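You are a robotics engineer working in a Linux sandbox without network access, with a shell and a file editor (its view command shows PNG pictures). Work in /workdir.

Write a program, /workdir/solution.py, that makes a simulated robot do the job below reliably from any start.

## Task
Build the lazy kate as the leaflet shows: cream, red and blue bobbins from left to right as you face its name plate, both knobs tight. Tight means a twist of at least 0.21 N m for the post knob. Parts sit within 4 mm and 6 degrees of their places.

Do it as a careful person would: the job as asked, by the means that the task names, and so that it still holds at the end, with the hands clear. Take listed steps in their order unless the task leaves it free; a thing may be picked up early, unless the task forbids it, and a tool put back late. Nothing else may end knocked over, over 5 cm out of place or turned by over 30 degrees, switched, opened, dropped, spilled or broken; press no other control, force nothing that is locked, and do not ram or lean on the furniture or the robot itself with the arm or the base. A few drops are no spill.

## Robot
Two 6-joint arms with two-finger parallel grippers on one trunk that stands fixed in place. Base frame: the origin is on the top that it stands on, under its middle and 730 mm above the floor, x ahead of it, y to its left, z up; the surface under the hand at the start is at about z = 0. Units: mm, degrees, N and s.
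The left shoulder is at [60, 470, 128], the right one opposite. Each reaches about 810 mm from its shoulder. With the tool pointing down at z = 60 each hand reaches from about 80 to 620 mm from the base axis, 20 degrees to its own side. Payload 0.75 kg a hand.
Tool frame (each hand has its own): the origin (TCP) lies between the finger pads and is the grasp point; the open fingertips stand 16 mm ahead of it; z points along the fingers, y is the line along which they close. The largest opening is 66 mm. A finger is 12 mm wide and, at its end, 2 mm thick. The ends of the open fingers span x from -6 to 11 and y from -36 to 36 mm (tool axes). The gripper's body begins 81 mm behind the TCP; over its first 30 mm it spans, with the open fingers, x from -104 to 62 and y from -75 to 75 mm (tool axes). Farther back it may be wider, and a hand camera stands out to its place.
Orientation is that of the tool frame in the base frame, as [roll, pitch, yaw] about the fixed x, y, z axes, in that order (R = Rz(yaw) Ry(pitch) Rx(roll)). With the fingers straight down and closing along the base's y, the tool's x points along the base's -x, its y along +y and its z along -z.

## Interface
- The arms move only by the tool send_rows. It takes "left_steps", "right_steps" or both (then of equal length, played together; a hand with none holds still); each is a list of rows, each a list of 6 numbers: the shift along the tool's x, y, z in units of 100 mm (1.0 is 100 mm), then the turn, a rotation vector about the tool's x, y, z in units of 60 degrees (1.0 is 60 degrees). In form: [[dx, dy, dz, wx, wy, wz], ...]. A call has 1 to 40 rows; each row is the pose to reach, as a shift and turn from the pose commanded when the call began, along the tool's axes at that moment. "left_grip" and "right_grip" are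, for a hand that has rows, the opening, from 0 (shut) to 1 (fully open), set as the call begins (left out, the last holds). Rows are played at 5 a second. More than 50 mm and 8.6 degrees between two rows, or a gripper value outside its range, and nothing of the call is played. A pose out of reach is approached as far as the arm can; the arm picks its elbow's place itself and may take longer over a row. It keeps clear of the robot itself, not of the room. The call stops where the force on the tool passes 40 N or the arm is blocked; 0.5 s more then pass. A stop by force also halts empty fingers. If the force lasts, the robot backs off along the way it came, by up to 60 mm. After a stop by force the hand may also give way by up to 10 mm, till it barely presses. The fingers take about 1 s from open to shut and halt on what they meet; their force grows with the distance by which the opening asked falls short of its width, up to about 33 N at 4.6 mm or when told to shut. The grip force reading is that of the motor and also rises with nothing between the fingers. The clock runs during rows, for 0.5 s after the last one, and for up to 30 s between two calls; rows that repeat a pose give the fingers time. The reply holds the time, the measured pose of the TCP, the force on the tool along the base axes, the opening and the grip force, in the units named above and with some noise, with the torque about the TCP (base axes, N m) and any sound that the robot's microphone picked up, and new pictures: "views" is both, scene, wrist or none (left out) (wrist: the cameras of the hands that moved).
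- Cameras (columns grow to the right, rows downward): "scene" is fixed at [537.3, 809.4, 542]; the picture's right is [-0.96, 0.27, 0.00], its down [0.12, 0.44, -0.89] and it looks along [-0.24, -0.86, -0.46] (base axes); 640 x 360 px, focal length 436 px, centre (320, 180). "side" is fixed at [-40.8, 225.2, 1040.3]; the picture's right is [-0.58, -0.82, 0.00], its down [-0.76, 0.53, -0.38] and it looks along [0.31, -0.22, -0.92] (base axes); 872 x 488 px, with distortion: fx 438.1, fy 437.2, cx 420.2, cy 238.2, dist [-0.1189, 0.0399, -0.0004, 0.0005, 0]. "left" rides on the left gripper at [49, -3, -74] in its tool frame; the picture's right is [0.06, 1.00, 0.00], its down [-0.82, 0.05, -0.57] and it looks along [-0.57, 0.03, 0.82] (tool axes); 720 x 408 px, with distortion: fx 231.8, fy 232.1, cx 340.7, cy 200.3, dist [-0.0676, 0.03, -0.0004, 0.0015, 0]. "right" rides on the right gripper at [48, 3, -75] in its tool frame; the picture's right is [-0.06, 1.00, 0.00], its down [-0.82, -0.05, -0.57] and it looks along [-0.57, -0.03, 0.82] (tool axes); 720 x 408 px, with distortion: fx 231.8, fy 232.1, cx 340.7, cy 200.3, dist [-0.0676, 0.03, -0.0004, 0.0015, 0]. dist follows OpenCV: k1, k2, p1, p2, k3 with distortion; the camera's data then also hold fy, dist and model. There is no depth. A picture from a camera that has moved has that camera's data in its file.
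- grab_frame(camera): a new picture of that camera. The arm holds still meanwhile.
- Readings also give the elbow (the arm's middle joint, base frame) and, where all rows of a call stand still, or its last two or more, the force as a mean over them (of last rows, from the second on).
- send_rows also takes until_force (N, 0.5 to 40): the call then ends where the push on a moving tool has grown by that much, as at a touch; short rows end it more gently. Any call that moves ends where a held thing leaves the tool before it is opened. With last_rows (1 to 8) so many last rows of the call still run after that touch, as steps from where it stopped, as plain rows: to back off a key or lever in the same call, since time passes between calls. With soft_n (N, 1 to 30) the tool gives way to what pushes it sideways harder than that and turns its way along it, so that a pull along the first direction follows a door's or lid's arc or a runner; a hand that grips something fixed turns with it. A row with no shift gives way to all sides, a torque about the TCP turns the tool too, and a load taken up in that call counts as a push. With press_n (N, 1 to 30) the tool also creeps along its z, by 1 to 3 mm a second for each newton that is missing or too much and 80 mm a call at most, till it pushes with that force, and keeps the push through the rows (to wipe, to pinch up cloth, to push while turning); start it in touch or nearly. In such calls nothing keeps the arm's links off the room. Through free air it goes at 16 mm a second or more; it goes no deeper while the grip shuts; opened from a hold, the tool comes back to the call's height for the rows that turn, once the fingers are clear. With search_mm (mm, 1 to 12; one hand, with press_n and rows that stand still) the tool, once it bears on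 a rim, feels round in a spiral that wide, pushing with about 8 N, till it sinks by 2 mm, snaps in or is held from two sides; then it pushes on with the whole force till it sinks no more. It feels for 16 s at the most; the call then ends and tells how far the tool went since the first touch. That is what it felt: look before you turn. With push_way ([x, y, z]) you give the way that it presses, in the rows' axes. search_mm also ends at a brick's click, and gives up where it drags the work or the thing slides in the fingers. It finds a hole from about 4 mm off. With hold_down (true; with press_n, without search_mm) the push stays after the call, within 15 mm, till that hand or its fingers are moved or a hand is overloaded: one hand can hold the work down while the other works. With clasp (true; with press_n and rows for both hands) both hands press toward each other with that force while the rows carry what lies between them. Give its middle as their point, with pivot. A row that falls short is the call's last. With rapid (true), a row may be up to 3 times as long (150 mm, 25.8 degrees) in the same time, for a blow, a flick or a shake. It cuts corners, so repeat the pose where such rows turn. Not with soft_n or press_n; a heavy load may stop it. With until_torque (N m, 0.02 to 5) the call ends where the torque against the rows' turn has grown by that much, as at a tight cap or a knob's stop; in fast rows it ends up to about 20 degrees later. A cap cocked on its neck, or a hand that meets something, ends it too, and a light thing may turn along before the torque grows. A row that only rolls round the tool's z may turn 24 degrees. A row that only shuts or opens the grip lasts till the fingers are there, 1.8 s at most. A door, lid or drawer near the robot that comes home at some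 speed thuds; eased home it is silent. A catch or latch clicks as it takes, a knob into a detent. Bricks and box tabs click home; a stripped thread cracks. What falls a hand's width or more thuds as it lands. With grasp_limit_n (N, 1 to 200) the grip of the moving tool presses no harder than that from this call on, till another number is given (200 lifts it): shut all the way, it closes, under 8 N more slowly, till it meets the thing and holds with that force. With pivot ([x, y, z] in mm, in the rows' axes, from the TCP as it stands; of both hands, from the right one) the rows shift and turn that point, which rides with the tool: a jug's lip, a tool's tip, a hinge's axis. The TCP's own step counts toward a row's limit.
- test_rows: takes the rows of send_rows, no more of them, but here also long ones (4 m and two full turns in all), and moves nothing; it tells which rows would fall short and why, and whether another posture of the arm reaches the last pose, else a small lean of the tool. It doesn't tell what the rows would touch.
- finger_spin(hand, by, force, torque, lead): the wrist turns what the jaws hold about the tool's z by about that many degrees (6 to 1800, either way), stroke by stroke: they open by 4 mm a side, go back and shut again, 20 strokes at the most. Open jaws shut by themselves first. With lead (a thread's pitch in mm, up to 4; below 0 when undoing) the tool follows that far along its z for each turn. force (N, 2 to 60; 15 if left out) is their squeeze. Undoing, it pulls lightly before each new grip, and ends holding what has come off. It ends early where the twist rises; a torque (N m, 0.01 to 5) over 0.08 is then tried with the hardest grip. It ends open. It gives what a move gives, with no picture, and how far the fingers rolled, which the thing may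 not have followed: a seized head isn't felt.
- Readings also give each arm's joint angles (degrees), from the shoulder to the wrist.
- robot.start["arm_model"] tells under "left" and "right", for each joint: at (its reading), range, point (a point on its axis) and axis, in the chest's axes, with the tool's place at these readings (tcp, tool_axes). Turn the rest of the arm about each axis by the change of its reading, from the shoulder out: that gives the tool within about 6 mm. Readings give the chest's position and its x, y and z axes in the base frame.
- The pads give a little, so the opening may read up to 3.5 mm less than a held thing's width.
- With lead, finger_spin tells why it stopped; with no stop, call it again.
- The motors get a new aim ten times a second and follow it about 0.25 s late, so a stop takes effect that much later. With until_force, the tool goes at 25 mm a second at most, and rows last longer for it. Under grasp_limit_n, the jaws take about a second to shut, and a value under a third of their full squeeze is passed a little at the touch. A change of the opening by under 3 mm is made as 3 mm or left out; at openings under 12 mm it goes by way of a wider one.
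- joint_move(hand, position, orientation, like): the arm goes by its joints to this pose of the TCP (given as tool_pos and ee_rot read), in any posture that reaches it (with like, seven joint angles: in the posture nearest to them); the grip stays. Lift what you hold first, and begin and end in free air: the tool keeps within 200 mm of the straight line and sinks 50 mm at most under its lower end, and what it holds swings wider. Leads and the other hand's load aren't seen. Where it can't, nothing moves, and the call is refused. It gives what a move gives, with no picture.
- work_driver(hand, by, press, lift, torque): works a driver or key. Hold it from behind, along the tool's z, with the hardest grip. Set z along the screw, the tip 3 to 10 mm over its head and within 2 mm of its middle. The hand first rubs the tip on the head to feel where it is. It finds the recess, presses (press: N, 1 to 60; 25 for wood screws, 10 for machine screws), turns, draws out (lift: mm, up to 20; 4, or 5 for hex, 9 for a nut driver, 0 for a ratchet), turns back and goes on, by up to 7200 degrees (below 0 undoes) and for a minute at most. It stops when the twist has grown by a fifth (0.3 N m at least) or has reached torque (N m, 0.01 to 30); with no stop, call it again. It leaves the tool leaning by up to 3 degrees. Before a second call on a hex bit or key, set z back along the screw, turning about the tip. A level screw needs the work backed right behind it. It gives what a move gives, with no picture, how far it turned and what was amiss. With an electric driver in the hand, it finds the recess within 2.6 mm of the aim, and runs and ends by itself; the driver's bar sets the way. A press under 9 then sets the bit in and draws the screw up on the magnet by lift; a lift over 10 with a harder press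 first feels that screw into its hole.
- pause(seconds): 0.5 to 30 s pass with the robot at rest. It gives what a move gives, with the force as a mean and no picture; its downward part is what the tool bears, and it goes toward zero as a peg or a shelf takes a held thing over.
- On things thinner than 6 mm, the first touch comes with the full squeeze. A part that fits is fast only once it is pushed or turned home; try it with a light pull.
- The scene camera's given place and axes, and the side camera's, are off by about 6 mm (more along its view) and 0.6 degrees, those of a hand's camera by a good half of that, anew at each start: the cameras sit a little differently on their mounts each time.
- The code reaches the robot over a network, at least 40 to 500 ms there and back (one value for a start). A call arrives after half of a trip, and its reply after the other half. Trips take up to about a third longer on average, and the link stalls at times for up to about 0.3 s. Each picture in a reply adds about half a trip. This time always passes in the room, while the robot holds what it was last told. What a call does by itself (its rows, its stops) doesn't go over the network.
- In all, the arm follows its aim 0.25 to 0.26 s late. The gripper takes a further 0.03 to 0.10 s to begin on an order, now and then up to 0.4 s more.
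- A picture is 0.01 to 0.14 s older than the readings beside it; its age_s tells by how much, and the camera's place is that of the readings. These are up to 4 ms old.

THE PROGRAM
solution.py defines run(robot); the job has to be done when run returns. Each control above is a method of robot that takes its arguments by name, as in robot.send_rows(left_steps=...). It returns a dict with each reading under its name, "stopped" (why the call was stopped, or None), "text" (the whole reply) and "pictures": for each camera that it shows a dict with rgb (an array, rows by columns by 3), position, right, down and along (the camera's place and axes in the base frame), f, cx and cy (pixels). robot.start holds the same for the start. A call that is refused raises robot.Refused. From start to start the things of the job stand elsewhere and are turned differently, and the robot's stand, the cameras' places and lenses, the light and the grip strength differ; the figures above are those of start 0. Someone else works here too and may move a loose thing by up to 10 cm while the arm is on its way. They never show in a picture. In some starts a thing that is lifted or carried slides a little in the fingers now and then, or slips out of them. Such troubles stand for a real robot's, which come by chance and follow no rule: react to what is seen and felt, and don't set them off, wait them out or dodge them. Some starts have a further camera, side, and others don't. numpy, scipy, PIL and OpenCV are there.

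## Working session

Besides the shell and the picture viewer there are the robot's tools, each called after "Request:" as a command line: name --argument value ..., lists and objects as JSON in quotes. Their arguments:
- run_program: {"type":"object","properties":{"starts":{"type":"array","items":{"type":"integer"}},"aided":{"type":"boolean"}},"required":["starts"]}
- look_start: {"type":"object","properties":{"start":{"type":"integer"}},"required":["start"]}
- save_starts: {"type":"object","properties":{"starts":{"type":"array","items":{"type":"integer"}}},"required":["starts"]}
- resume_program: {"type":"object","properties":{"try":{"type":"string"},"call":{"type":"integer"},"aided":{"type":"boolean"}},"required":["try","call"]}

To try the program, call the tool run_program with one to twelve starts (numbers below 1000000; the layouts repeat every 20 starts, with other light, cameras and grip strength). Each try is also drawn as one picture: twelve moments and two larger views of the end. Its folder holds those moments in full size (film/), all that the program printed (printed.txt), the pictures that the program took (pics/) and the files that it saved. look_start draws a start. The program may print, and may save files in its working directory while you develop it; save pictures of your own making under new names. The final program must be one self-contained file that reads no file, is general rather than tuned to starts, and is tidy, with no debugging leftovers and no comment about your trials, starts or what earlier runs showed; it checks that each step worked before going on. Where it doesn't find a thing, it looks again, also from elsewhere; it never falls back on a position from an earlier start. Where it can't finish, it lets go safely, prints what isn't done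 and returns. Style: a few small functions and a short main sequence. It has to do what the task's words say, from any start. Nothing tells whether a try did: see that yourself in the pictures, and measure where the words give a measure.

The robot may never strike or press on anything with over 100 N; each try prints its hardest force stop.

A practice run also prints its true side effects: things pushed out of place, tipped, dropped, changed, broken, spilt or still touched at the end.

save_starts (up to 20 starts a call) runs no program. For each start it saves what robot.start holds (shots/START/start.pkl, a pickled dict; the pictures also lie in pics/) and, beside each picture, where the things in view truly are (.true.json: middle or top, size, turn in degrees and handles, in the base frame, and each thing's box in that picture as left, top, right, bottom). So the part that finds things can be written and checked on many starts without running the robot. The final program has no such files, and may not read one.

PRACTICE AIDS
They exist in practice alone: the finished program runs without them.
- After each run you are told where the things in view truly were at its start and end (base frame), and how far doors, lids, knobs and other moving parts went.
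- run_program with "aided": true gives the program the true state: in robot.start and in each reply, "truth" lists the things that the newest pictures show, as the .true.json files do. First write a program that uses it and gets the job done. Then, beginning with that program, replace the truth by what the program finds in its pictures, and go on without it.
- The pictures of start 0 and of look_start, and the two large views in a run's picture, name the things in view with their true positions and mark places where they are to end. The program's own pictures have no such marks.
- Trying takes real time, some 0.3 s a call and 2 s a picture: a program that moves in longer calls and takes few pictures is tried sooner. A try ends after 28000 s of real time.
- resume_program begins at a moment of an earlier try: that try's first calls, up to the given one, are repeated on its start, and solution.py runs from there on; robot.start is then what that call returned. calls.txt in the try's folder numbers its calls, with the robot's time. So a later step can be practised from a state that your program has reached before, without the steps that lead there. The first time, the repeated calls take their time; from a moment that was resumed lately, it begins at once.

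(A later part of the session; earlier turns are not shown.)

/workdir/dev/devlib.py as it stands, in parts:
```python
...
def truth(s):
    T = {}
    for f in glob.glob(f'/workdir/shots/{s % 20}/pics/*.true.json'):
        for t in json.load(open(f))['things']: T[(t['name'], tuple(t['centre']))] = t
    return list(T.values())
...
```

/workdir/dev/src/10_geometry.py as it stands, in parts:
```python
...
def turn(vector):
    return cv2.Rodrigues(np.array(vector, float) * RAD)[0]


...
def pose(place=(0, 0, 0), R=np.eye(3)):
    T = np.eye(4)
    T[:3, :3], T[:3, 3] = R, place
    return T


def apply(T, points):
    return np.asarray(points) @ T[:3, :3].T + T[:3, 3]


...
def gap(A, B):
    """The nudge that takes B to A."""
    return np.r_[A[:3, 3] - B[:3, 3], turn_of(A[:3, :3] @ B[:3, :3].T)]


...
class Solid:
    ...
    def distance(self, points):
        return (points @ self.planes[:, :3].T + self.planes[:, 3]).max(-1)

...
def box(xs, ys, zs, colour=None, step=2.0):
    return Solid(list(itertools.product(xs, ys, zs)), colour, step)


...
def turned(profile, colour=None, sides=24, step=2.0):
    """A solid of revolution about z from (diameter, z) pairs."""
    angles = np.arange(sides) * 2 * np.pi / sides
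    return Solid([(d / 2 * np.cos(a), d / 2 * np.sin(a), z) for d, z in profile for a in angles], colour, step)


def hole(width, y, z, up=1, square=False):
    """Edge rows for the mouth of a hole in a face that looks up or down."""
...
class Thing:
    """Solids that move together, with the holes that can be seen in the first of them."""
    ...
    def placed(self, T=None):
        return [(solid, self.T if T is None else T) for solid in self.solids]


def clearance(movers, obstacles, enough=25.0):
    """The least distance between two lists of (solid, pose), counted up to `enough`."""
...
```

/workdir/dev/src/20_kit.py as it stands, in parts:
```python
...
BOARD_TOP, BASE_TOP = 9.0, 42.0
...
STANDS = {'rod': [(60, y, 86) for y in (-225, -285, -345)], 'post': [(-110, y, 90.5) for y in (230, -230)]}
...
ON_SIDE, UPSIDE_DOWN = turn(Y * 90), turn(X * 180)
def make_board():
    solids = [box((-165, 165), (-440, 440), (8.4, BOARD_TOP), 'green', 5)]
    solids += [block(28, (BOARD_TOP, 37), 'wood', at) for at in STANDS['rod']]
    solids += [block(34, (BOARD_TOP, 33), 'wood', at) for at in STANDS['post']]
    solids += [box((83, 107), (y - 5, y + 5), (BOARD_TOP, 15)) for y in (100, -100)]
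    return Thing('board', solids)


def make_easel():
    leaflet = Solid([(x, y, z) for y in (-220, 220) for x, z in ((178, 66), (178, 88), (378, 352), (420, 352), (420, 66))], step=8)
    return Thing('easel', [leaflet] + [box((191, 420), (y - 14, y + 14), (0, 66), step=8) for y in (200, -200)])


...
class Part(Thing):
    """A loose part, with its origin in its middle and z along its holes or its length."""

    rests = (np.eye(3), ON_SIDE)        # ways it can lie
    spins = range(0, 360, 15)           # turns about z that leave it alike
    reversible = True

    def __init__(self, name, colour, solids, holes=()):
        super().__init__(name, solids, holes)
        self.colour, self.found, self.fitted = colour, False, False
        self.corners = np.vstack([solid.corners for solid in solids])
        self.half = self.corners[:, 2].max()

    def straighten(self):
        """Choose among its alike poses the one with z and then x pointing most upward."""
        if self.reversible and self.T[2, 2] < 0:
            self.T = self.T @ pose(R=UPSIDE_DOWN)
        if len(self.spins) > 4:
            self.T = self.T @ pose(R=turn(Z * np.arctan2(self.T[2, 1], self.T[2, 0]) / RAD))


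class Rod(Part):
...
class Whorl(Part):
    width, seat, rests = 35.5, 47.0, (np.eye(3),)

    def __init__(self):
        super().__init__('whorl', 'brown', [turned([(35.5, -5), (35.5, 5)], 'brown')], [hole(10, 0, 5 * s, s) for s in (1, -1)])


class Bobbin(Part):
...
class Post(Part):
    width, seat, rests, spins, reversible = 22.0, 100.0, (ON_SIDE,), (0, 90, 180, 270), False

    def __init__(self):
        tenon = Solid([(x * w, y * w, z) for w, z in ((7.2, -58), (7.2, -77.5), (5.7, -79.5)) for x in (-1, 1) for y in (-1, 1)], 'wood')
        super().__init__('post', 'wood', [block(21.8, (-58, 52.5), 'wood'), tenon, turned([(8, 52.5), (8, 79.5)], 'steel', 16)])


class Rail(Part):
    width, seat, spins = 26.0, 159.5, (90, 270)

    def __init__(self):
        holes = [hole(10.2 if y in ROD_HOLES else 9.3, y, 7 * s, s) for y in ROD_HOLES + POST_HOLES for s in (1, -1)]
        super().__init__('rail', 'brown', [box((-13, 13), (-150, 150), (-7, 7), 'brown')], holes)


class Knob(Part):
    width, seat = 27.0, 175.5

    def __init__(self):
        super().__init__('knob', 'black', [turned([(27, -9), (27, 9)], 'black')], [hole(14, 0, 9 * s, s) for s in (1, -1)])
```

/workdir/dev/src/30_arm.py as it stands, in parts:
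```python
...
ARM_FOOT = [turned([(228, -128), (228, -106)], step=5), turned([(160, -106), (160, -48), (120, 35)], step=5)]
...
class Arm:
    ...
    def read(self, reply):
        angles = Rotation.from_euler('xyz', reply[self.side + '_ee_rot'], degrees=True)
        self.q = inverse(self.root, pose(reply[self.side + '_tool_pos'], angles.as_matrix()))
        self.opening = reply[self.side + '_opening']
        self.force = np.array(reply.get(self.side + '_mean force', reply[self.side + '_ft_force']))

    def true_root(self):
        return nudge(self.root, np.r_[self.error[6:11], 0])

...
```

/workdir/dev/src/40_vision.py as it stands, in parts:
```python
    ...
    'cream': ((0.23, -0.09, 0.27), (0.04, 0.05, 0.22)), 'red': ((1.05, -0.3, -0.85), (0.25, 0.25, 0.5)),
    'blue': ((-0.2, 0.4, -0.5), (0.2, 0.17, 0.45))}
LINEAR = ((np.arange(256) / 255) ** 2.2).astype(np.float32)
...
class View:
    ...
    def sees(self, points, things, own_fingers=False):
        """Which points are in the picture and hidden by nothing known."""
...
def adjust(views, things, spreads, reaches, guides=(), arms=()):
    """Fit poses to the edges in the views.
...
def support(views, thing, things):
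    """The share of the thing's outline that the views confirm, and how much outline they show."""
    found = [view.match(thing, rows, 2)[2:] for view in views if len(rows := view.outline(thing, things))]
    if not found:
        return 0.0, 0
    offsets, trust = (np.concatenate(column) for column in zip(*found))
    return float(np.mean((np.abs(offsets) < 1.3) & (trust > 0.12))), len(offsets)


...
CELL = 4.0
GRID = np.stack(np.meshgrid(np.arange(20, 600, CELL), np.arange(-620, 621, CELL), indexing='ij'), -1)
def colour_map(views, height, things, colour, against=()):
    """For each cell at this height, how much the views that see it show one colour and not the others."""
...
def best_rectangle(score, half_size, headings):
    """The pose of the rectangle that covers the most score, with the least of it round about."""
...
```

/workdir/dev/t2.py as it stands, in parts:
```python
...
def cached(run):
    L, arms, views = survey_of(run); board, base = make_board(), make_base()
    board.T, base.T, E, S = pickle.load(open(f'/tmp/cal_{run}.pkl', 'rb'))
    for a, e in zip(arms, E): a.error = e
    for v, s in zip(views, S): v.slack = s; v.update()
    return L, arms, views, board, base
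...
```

View /tmp/a.png

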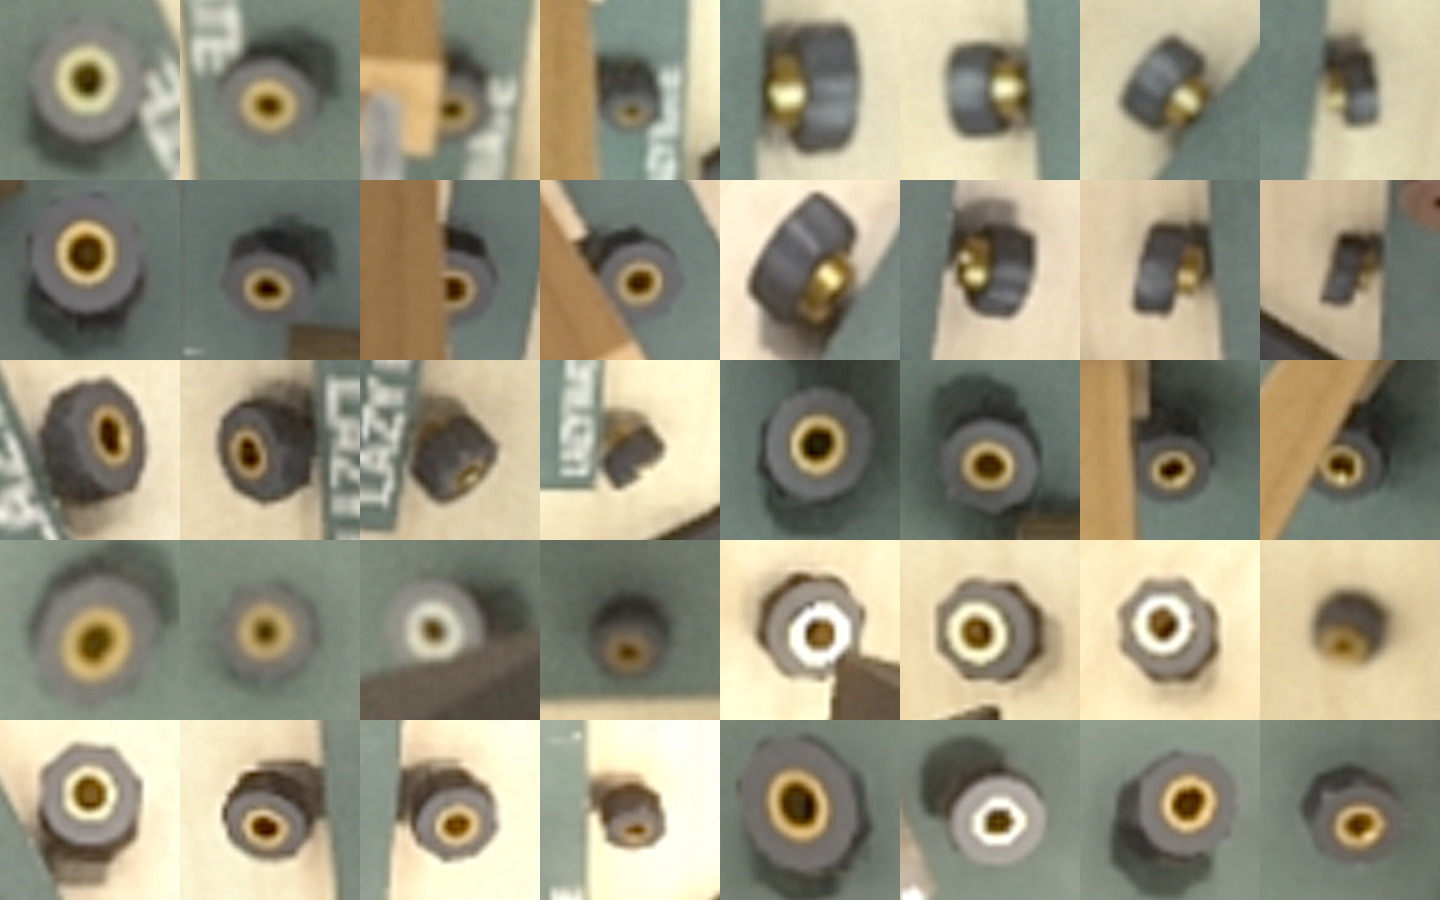

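```bash
cd /workdir/dev
python3 - <<'EOF'
s = open('src/20_kit.py').read()
s = s.replace("""    rests = (np.eye(3), ON_SIDE)        # ways it can lie
""", """    rests = (np.eye(3), ON_SIDE)        # ways it can lie
    leans = ()                          # further turns from these in which it may be found
""")
s = s.replace("""    width, seat, rests = 35.5, 47.0, (np.eye(3),)
""", """    width, seat, rests, leans = 35.5, 47.0, (np.eye(3),), (X * 25, X * -25, Y * 25, Y * -25)
""")
s = s.replace("""(0, 90, 180, 270), False
""", """(0, 90, 180, 270), False
    leans = (X * 180,)
""")
s = s.replace("""    width, seat, spins = 26.0, 159.5, (90, 270)
""", """    width, seat, rests, spins = 26.0, 159.5, (np.eye(3),), (90, 270)
    leans = [Y * angle for angle in (-40, -20, 20, 40, 90)]
""")
a = s.index("class Knob")
s = s[:a] + '''class Knob(Part):
    width, seat, rests, reversible = 27.0, 175.5, (np.eye(3),), False
    leans = [turn(Z * heading) @ X * tilt for tilt in (35, 90) for heading in range(0, 360, 60)] + [X * 180]

    def __init__(self):
        solids = [turned([(27, -3), (27, 9)], 'black'), turned([(14.5, -9), (14.5, -3)], 'brass', 16)]
        super().__init__('knob', 'black', solids, [hole(13.5, 0, 9), hole(14.7, 0, -3, -1)])


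'''
open('src/20_kit.py', 'w').write(s)
s = open('src/40_vision.py').read()
s = s.replace("(0.2, 0.17, 0.45))}", "(0.2, 0.17, 0.45)), 'brass': ((0.33, -0.55, 0.2), (0.13, 0.3, 0.6))}")
open('src/40_vision.py', 'w').write(s)
EOF
cat > src/45_finding.py <<'EOF'
# ---------------------------------------------------------------- finding the parts

SURE = 0.55     # the support at which a part counts as seen


def nearest_views(views, place, things, count=5):
    clear = [view for view in views if view.sees(place[None], things)[0]]
    return sorted(clear, key=lambda view: norm(view.eye - place))[:count]


def try_pose(views, part, T, others, spread=(10, 10, 3, 10, 10, 15), reaches=(14, 9, 6, 4, 3, 2)):
    """Fit the part from a guess.  Gives how well the views bear it out, and the fitted pose."""
    part.T = T
    adjust(views, others + [part], {part: spread}, reaches)
    share, count = support(views, part, others + [part])
    return share * min(count / 30, 1) * (apply(part.T, part.corners)[:, 2].min() > -5), part.T


def laid(part, R, place, board, base):
    """The pose of a part that lies turned by R on whatever is at that place."""
    under = [top for thing, top in ((base, BASE_TOP), (board, BOARD_TOP))
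             if thing.solids[0].distance(apply(inv(thing.T), (*place[:2], top))) < 1]
    return pose((*place[:2], max(under, default=0) - (part.corners @ R[2]).min()), R)


def best_pose(views, part, R, place, others):
    """The best fit near a place, among the ways in which the part may lie there."""
    near = nearest_views(views, place, others)
    fits = [try_pose(near, part, laid(part, R, place, *others[:2]), others)]
    if fits[0][0] > 0.15:
        found = fits[0][1]
        R = turn(Z * gap(found, pose(R=R))[5]) @ R
        fits += [try_pose(near, part, laid(part, R @ turn(lean), found[:3, 3], *others[:2]), others, reaches=(7, 5, 3, 2))
                 for lean in [0 * X, *part.leans]]
    return max(fits, key=lambda fit: fit[0] + 0.05 * np.abs(fit[1][2, :3]).max() ** 8)


def candidates(views, part, others):
    """Fits of the part to its stands or else to the patches of its colour, the best first."""
    for at in STANDS.get(part.name, ()):
        T = others[0].T @ pose(at)
        if all(norm(thing.T[:3, 3] - T[:3, 3]) > 15 for thing in others):
            fit = try_pose(nearest_views(views, T[:3, 3], others), part, T, others, (2, 2, 0.5, 1, 1, 2), (6, 4, 3, 2))
            if fit[0] > SURE:
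                return [fit]
    fits = []
    for R in part.rests:
        corners = part.corners @ R.T
        half_size, height = np.maximum(np.abs(corners[:, :2]).max(0), CELL), -corners[:, 2].min()
        headings = [0] if np.ptp(half_size) < 1 else range(0, 180, 4 if half_size.max() > 60 else 15)
        for floor, count in ((BOARD_TOP - 2, 4), (BASE_TOP, 1)):
            score = colour_map(views, floor + height + min(height, 5), others, part.colour)
            for _ in range(count):
                T = best_rectangle(score, half_size, headings)
                score[(np.abs((GRID - T[:2, 3]) @ T[:2, :2]) < half_size + 6).all(-1)] = np.median(score)
                fits.append(best_pose(views, part, T[:3, :3] @ R, T[:3, 3] + Z * (floor + height), others))
                if fits[-1][0] > 0.75:
                    return fits[-1:]
    return sorted(fits, key=lambda fit: -fit[0])


EOF
cat > t8.py <<'EOF'
from t2 import *
FIX = Thing('robot', [turned([(125, 0), (125, 120)], step=8), turned([(70, 120), (70, 900)], step=12)])
for run in sys.argv[1:]:
    L, arms, views, board, base = cached(run); t0 = time.time()
    easel = make_easel(); easel.T = board.T
    for v in views: v.in_sight += v.arm.solids(v.q)[-2:] + [(s, a.true_root()) for a in arms for s in ARM_FOOT] + FIX.placed()
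    tr = truth(int(run.split('start')[1])); tb = [t for t in tr if 'kit board' in t['name']][0]; off = board.T[:3, 3] - np.r_[tb['centre'][:2], 0]
    things = [board, base, easel]; out = []
    for p in [Post(), Post(), Rod(), Rod(), Rod(), Bobbin('red'), Bobbin('blue'), Bobbin('cream'), Rail(), Whorl(), Whorl(), Whorl(), Knob(), Knob()]:
        F = candidates(views, p, things); p.T = F[0][1]; p.straighten(); things.append(p); ok = F[0][0] > SURE
        rec = [f[0] for f in F if f is F[0] or norm(f[1][:3, 3] - p.T[:3, 3]) > 25]
        c = [t for t in tr if t['name'].split()[-1] == p.name.split()[-1] and (p.name[-6:] != 'bobbin' or p.colour in t['name'])]
        P = (inv(board.T) @ p.T)[:3, 3] + np.r_[tb['centre'][:2], 0]
        t = min(c, key=lambda t: norm(t['centre'] - P)); e = P - t['centre']; tilt = np.degrees(np.arccos(p.T[2, 2]))
        out.append('%s%s %.2f/%.2f e%.0f t%.0f/%d' % (p.name[:4], '' if ok else '!!', rec[0], (rec + [0])[1], norm(e), tilt, t['tilt']))
    print(run[4:], '%.0fs' % (time.time() - t0), ' | '.join(out))
EOF
export OMP_NUM_THREADS=1 OPENBLAS_NUM_THREADS=1
(python3 t8.py 007_start2{1,4,5,6,8} > /tmp/o1 2>&1 &  python3 t8.py 007_start{29,32,33,34,37} > /tmp/o2 2>&1; wait); cat /tmp/o1 /tmp/o2 | sed -E 's/(post|rod) [^|]*\| //g'
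```

```text
start21 12s red  0.76/0.00 e1 t1/0 | blue 0.63/0.14 e1 t87/90 | crea 0.78/0.00 e0 t0/0 | rail 0.89/0.00 e0 t2/0 | whor 0.92/0.00 e1 t1/0 | whor 0.76/0.00 e1 t1/0 | whor 0.89/0.00 e1 t1/0 | knob 0.74/0.69 e4 t175/0 | knob 0.71/0.40 e2 t98/90
start24 9s red  0.85/0.00 e0 t1/0 | blue 0.67/0.13 e1 t1/0 | crea 0.78/0.00 e1 t1/0 | rail 0.80/0.00 e1 t1/0 | whor 0.82/0.00 e1 t1/0 | whor 0.92/0.00 e1 t9/0 | whor 0.97/0.00 e1 t2/0 | knob 0.82/0.00 e2 t11/0 | knob 0.77/0.00 e1 t87/90
start25 10s red  0.83/0.00 e0 t1/0 | blue 0.76/0.00 e2 t2/0 | crea 0.74/0.34 e0 t2/0 | rail 0.94/0.00 e0 t2/0 | whor 0.94/0.00 e1 t2/0 | whor 0.88/0.00 e1 t3/0 | whor 0.88/0.00 e1 t1/0 | knob 0.91/0.00 e1 t2/0 | knob 0.87/0.00 e1 t1/0
start26 13s red  0.74/0.26 e2 t0/0 | blue!! 0.53/0.14 e2 t0/0 | crea 0.79/0.00 e0 t1/0 | rail 0.95/0.00 e1 t39/38 | whor 0.83/0.00 e1 t0/0 | whor 0.77/0.00 e1 t2/0 | whor 0.83/0.00 e1 t26/27 | knob 0.76/0.00 e5 t173/0 | knob 0.72/0.12 e1 t2/0
start28 10s red  0.83/0.00 e1 t2/0 | blue 0.71/0.14 e2 t1/0 | crea 0.79/0.00 e1 t1/0 | rail 0.91/0.00 e1 t12/12 | whor 0.89/0.00 e1 t8/0 | whor 0.92/0.00 e1 t0/0 | whor 0.94/0.00 e1 t2/0 | knob 0.78/0.00 e1 t3/0 | knob 0.72/0.32 e5 t177/0
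start29 12s red  0.77/0.00 e2 t2/0 | blue 0.65/0.10 e1 t0/0 | crea 0.75/0.28 e0 t0/0 | rail 0.88/0.00 e0 t17/15 | whor 0.78/0.00 e1 t1/0 | whor 0.84/0.00 e1 t2/0 | whor 0.97/0.00 e0 t30/30 | knob 0.88/0.00 e1 t7/0 | knob 0.77/0.00 e1 t3/0
start32 11s red  0.75/0.00 e1 t2/0 | blue 0.78/0.00 e0 t0/0 | crea 0.79/0.00 e1 t2/0 | rail 0.93/0.00 e0 t1/0 | whor 0.84/0.00 e1 t1/0 | whor 0.89/0.00 e1 t28/28 | whor 0.73/0.42 e1 t4/0 | knob 0.79/0.00 e2 t11/0 | knob 0.65/0.50 e128 t3/0
start33 14s red  0.80/0.00 e1 t1/0 | blue 0.73/0.07 e1 t1/0 | crea 0.70/0.36 e0 t0/0 | rail 0.95/0.00 e1 t2/2 | whor 0.87/0.00 e1 t1/0 | whor 0.84/0.00 e1 t2/0 | whor 0.84/0.00 e62 t17/0 | knob 0.85/0.00 e1 t4/0 | knob 0.65/0.25 e3 t165/180
start34 15s red  0.75/0.10 e1 t2/0 | blue 0.58/0.14 e1 t0/0 | crea 0.74/0.35 e1 t1/0 | rail 0.95/0.00 e1 t9/10 | whor 0.92/0.00 e0 t0/0 | whor 0.79/0.00 e1 t2/0 | whor 0.73/0.67 e1 t1/0 | knob 0.84/0.00 e5 t178/0 | knob 0.77/0.00 e5 t160/21
start37 10s red  0.85/0.00 e1 t2/0 | blue 0.73/0.11 e1 t2/0 | crea 0.76/0.00 e1 t2/0 | rail 0.88/0.00 e0 t4/0 | whor 0.91/0.00 e1 t1/0 | whor 0.88/0.00 e0 t1/0 | whor 0.88/0.00 e1 t6/0 | knob 0.91/0.00 e1 t5/0 | knob 0.67/0.07 e1 t4/0
```

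```bash
cd /workdir/dev; python3 - <<'EOF'
s = open('src/20_kit.py').read()
s = s.replace("""    solids = [box((-165, 165), (-440, 440), (8.4, BOARD_TOP), 'green', 5)]
""", """    solids = [box((-165, 165), (-440, 440), (8.4, BOARD_TOP), 'green', 5), box((-164, 164), (-439, 439), (-20, 8.5), step=5)]
""")
s = s.replace('''def make_easel():''', '''def make_room():
    """The table top and the robot's trunk."""
    trunk = [turned([(125, 0), (125, 120)], step=8), turned([(70, 120), (70, 900)], step=12)]
    return Thing('room', [box((-100, 800), (-700, 700), (-50, 0), step=100)] + trunk)


def make_easel():''')
open('src/20_kit.py', 'w').write(s)
s = open('src/40_vision.py').read()
s = s.replace("float(np.mean((np.abs(offsets) < 1.3) & (trust > 0.12))), len(offsets)", "float(np.mean(np.exp(-offsets ** 2 / 1.5) * np.minimum(trust / 0.3, 1))), len(offsets)")
open('src/40_vision.py', 'w').write(s)
s = open('src/45_finding.py').read()
s = s.replace("share * min(count / 30, 1) * (apply(part.T, part.corners)[:, 2].min() > -5), part.T", "share * min(count / 30, 1), part.T")
a = s.index("def best_pose"); b = s.index("def candidates")
s = s[:a] + '''def try_lying(views, part, R, place, others, reaches):
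    """Fit a part that lies loose; a fit that floats or sinks into something counts for less."""
    share, T = try_pose(views, part, laid(part, R, place, *others[:2]), others, (10, 10, 2, 6, 6, 15), reaches)
    air = clearance(part.placed(), [pair for thing in others for pair in thing.placed()])
    return share / (1 + (air / 7) ** 2) * (1 + 0.05 * np.abs(T[2, :3]).max() ** 8), T


def best_pose(views, part, R, place, others):
    """The best fit near a place, among the ways in which the part may lie there."""
    near = nearest_views(views, place, others)
    share, T = try_lying(near, part, R, place, others, (14, 9, 6, 4, 3, 2))
    fits = [(share, T)]
    if share > 0.08:
        R = turn(Z * gap(T, pose(R=R))[5]) @ R
        fits += [try_lying(near, part, R @ turn(lean), T[:3, 3], others, (7, 5, 3, 2)) for lean in [0 * X, *part.leans]]
    return max(fits, key=lambda fit: fit[0])


''' + s[b:]
s = s.replace("SURE = 0.55", "SURE = 0.45").replace("fits[-1][0] > 0.75", "fits[-1][0] > 0.9")
open('src/45_finding.py', 'w').write(s)
s = open('t8.py').read()
s = s.replace(" + FIX.placed()", "").replace("things = [board, base, easel]", "things = [board, base, easel, make_room()]")
s = s.replace("norm(f[1][:3, 3] - p.T[:3, 3]) > 25]", "min(norm(apply(inv(board.T), f[1][:3, 3]) + np.r_[tb['centre'][:2], 0] - t['centre']) for t in tr if t['name'].split()[-1] == p.name.split()[-1]) > 15]")
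open('t8.py', 'w').write(s)
EOF
export OMP_NUM_THREADS=1 OPENBLAS_NUM_THREADS=1
(python3 t8.py 007_start2{1,4,5,6,8} > /tmp/o1 2>&1 &  python3 t8.py 007_start{29,32,33,34,37} > /tmp/o2 2>&1; wait); cat /tmp/o1 /tmp/o2 | sed -E 's/(post|rod) [^|]*\| //g'; head -1 /tmp/o1
```

```text
start21 24s red  0.67/0.14 e1 t1/0 | blue 0.49/0.14 e1 t87/90 | crea 0.73/0.30 e0 t0/0 | rail 0.88/0.33 e0 t2/0 | whor 0.92/0.00 e1 t1/0 | whor 0.87/0.37 e1 t1/0 | whor 0.86/0.39 e1 t1/0 | knob 0.66/0.29 e2 t98/90 | knob 0.61/0.28 e1 t2/0
start24 23s red  0.79/0.22 e0 t1/0 | blue 0.61/0.09 e1 t1/0 | crea 0.71/0.29 e1 t1/0 | rail 0.80/0.36 e1 t0/0 | whor 0.94/0.00 e1 t2/0 | whor 0.88/0.25 e1 t3/0 | whor 0.84/0.23 e1 t1/0 | knob 0.72/0.25 e1 t1/0 | knob 0.68/0.26 e1 t90/90
start25 23s red  0.74/0.16 e0 t1/0 | blue 0.69/0.12 e1 t1/0 | crea 0.67/0.31 e1 t1/0 | rail 0.94/0.00 e0 t3/0 | whor 0.94/0.00 e1 t1/0 | whor 0.83/0.32 e1 t1/0 | whor 0.83/0.32 e1 t1/0 | knob 0.83/0.18 e1 t2/0 | knob 0.78/0.20 e1 t1/0
start26 26s red  0.66/0.15 e2 t0/0 | blue 0.56/0.18 e2 t1/0 | crea 0.72/0.23 e0 t1/0 | rail 0.89/0.41 e1 t39/38 | whor 0.87/0.22 e1 t0/0 | whor 0.81/0.23 e0 t27/27 | whor 0.74/0.24 e1 t2/0 | knob 0.65/0.15 e1 t1/0 | knob 0.60/0.16 e2 t8/0
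start28 23s red  0.78/0.11 e1 t2/0 | blue 0.63/0.08 e2 t1/0 | crea 0.71/0.23 e1 t1/0 | rail 0.86/0.35 e1 t12/12 | whor 0.94/0.00 e1 t1/0 | whor 0.90/0.00 e1 t1/0 | whor 0.89/0.38 e1 t1/0 | knob 0.69/0.28 e1 t2/0 | knob 0.64/0.34 e1 t1/0
start29 25s red  0.70/0.16 e1 t2/0 | blue 0.59/0.07 e1 t0/0 | crea 0.63/0.24 e0 t0/0 | rail 0.87/0.32 e0 t17/15 | whor 0.88/0.30 e0 t30/30 | whor 0.82/0.30 e1 t1/0 | whor 0.77/0.31 e1 t1/0 | knob 0.75/0.38 e1 t5/0 | knob 0.63/0.39 e1 t3/0
start32 21s red  0.70/0.17 e1 t2/0 | blue 0.67/0.11 e0 t0/0 | crea 0.68/0.29 e1 t0/0 | rail 0.93/0.00 e0 t1/0 | whor 0.82/0.26 e1 t1/0 | whor 0.81/0.26 e1 t29/28 | whor 0.76/0.24 e1 t1/0 | knob 0.73/0.31 e1 t1/0 | knob!! 0.36/0.20 e16 t88/40
start33 22s red  0.72/0.07 e1 t1/0 | blue 0.60/0.08 e1 t1/0 | crea 0.60/0.33 e0 t1/0 | rail 0.95/0.00 e1 t2/2 | whor 0.92/0.00 e1 t1/0 | whor 0.86/0.37 e1 t2/0 | whor 0.70/0.34 e1 t2/0 | knob 0.72/0.12 e1 t3/0 | knob 0.56/0.12 e1 t177/180
start34 22s red  0.69/0.08 e1 t2/0 | blue 0.57/0.10 e1 t0/0 | crea 0.59/0.26 e2 t1/0 | rail 0.92/0.00 e1 t9/10 | whor 0.89/0.33 e0 t0/0 | whor 0.78/0.33 e1 t1/0 | whor 0.67/0.30 e1 t1/0 | knob 0.76/0.12 e1 t2/0 | knob 0.61/0.20 e2 t13/21
start37 23s red  0.78/0.22 e1 t2/0 | blue 0.62/0.09 e1 t2/0 | crea 0.63/0.24 e1 t2/0 | rail 0.85/0.40 e1 t1/0 | whor 0.88/0.32 e1 t1/0 | whor 0.84/0.34 e0 t2/0 | whor 0.76/0.32 e1 t1/0 | knob 0.84/0.24 e1 t1/0 | knob 0.62/0.29 e1 t3/0
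start21 24s post 0.76/0.00 e1 t1/0 | post 0.80/0.00 e1 t1/0 | rod 0.74/0.00 e1 t0/0 | rod 0.72/0.00 e0 t0/0 | rod 0.73/0.00 e0 t1/0 | red  0.67/0.14 e1 t1/0 | blue 0.49/0.14 e1 t87/90 | crea 0.73/0.30 e0 t0/0 | rail 0.88/0.33 e0 t2/0 | whor 0.92/0.00 e1 t1/0 | whor 0.87/0.37 e1 t1/0 | whor 0.86/0.39 e1 t1/0 | knob 0.66/0.29 e2 t98/90 | knob 0.61/0.28 e1 t2/0
```

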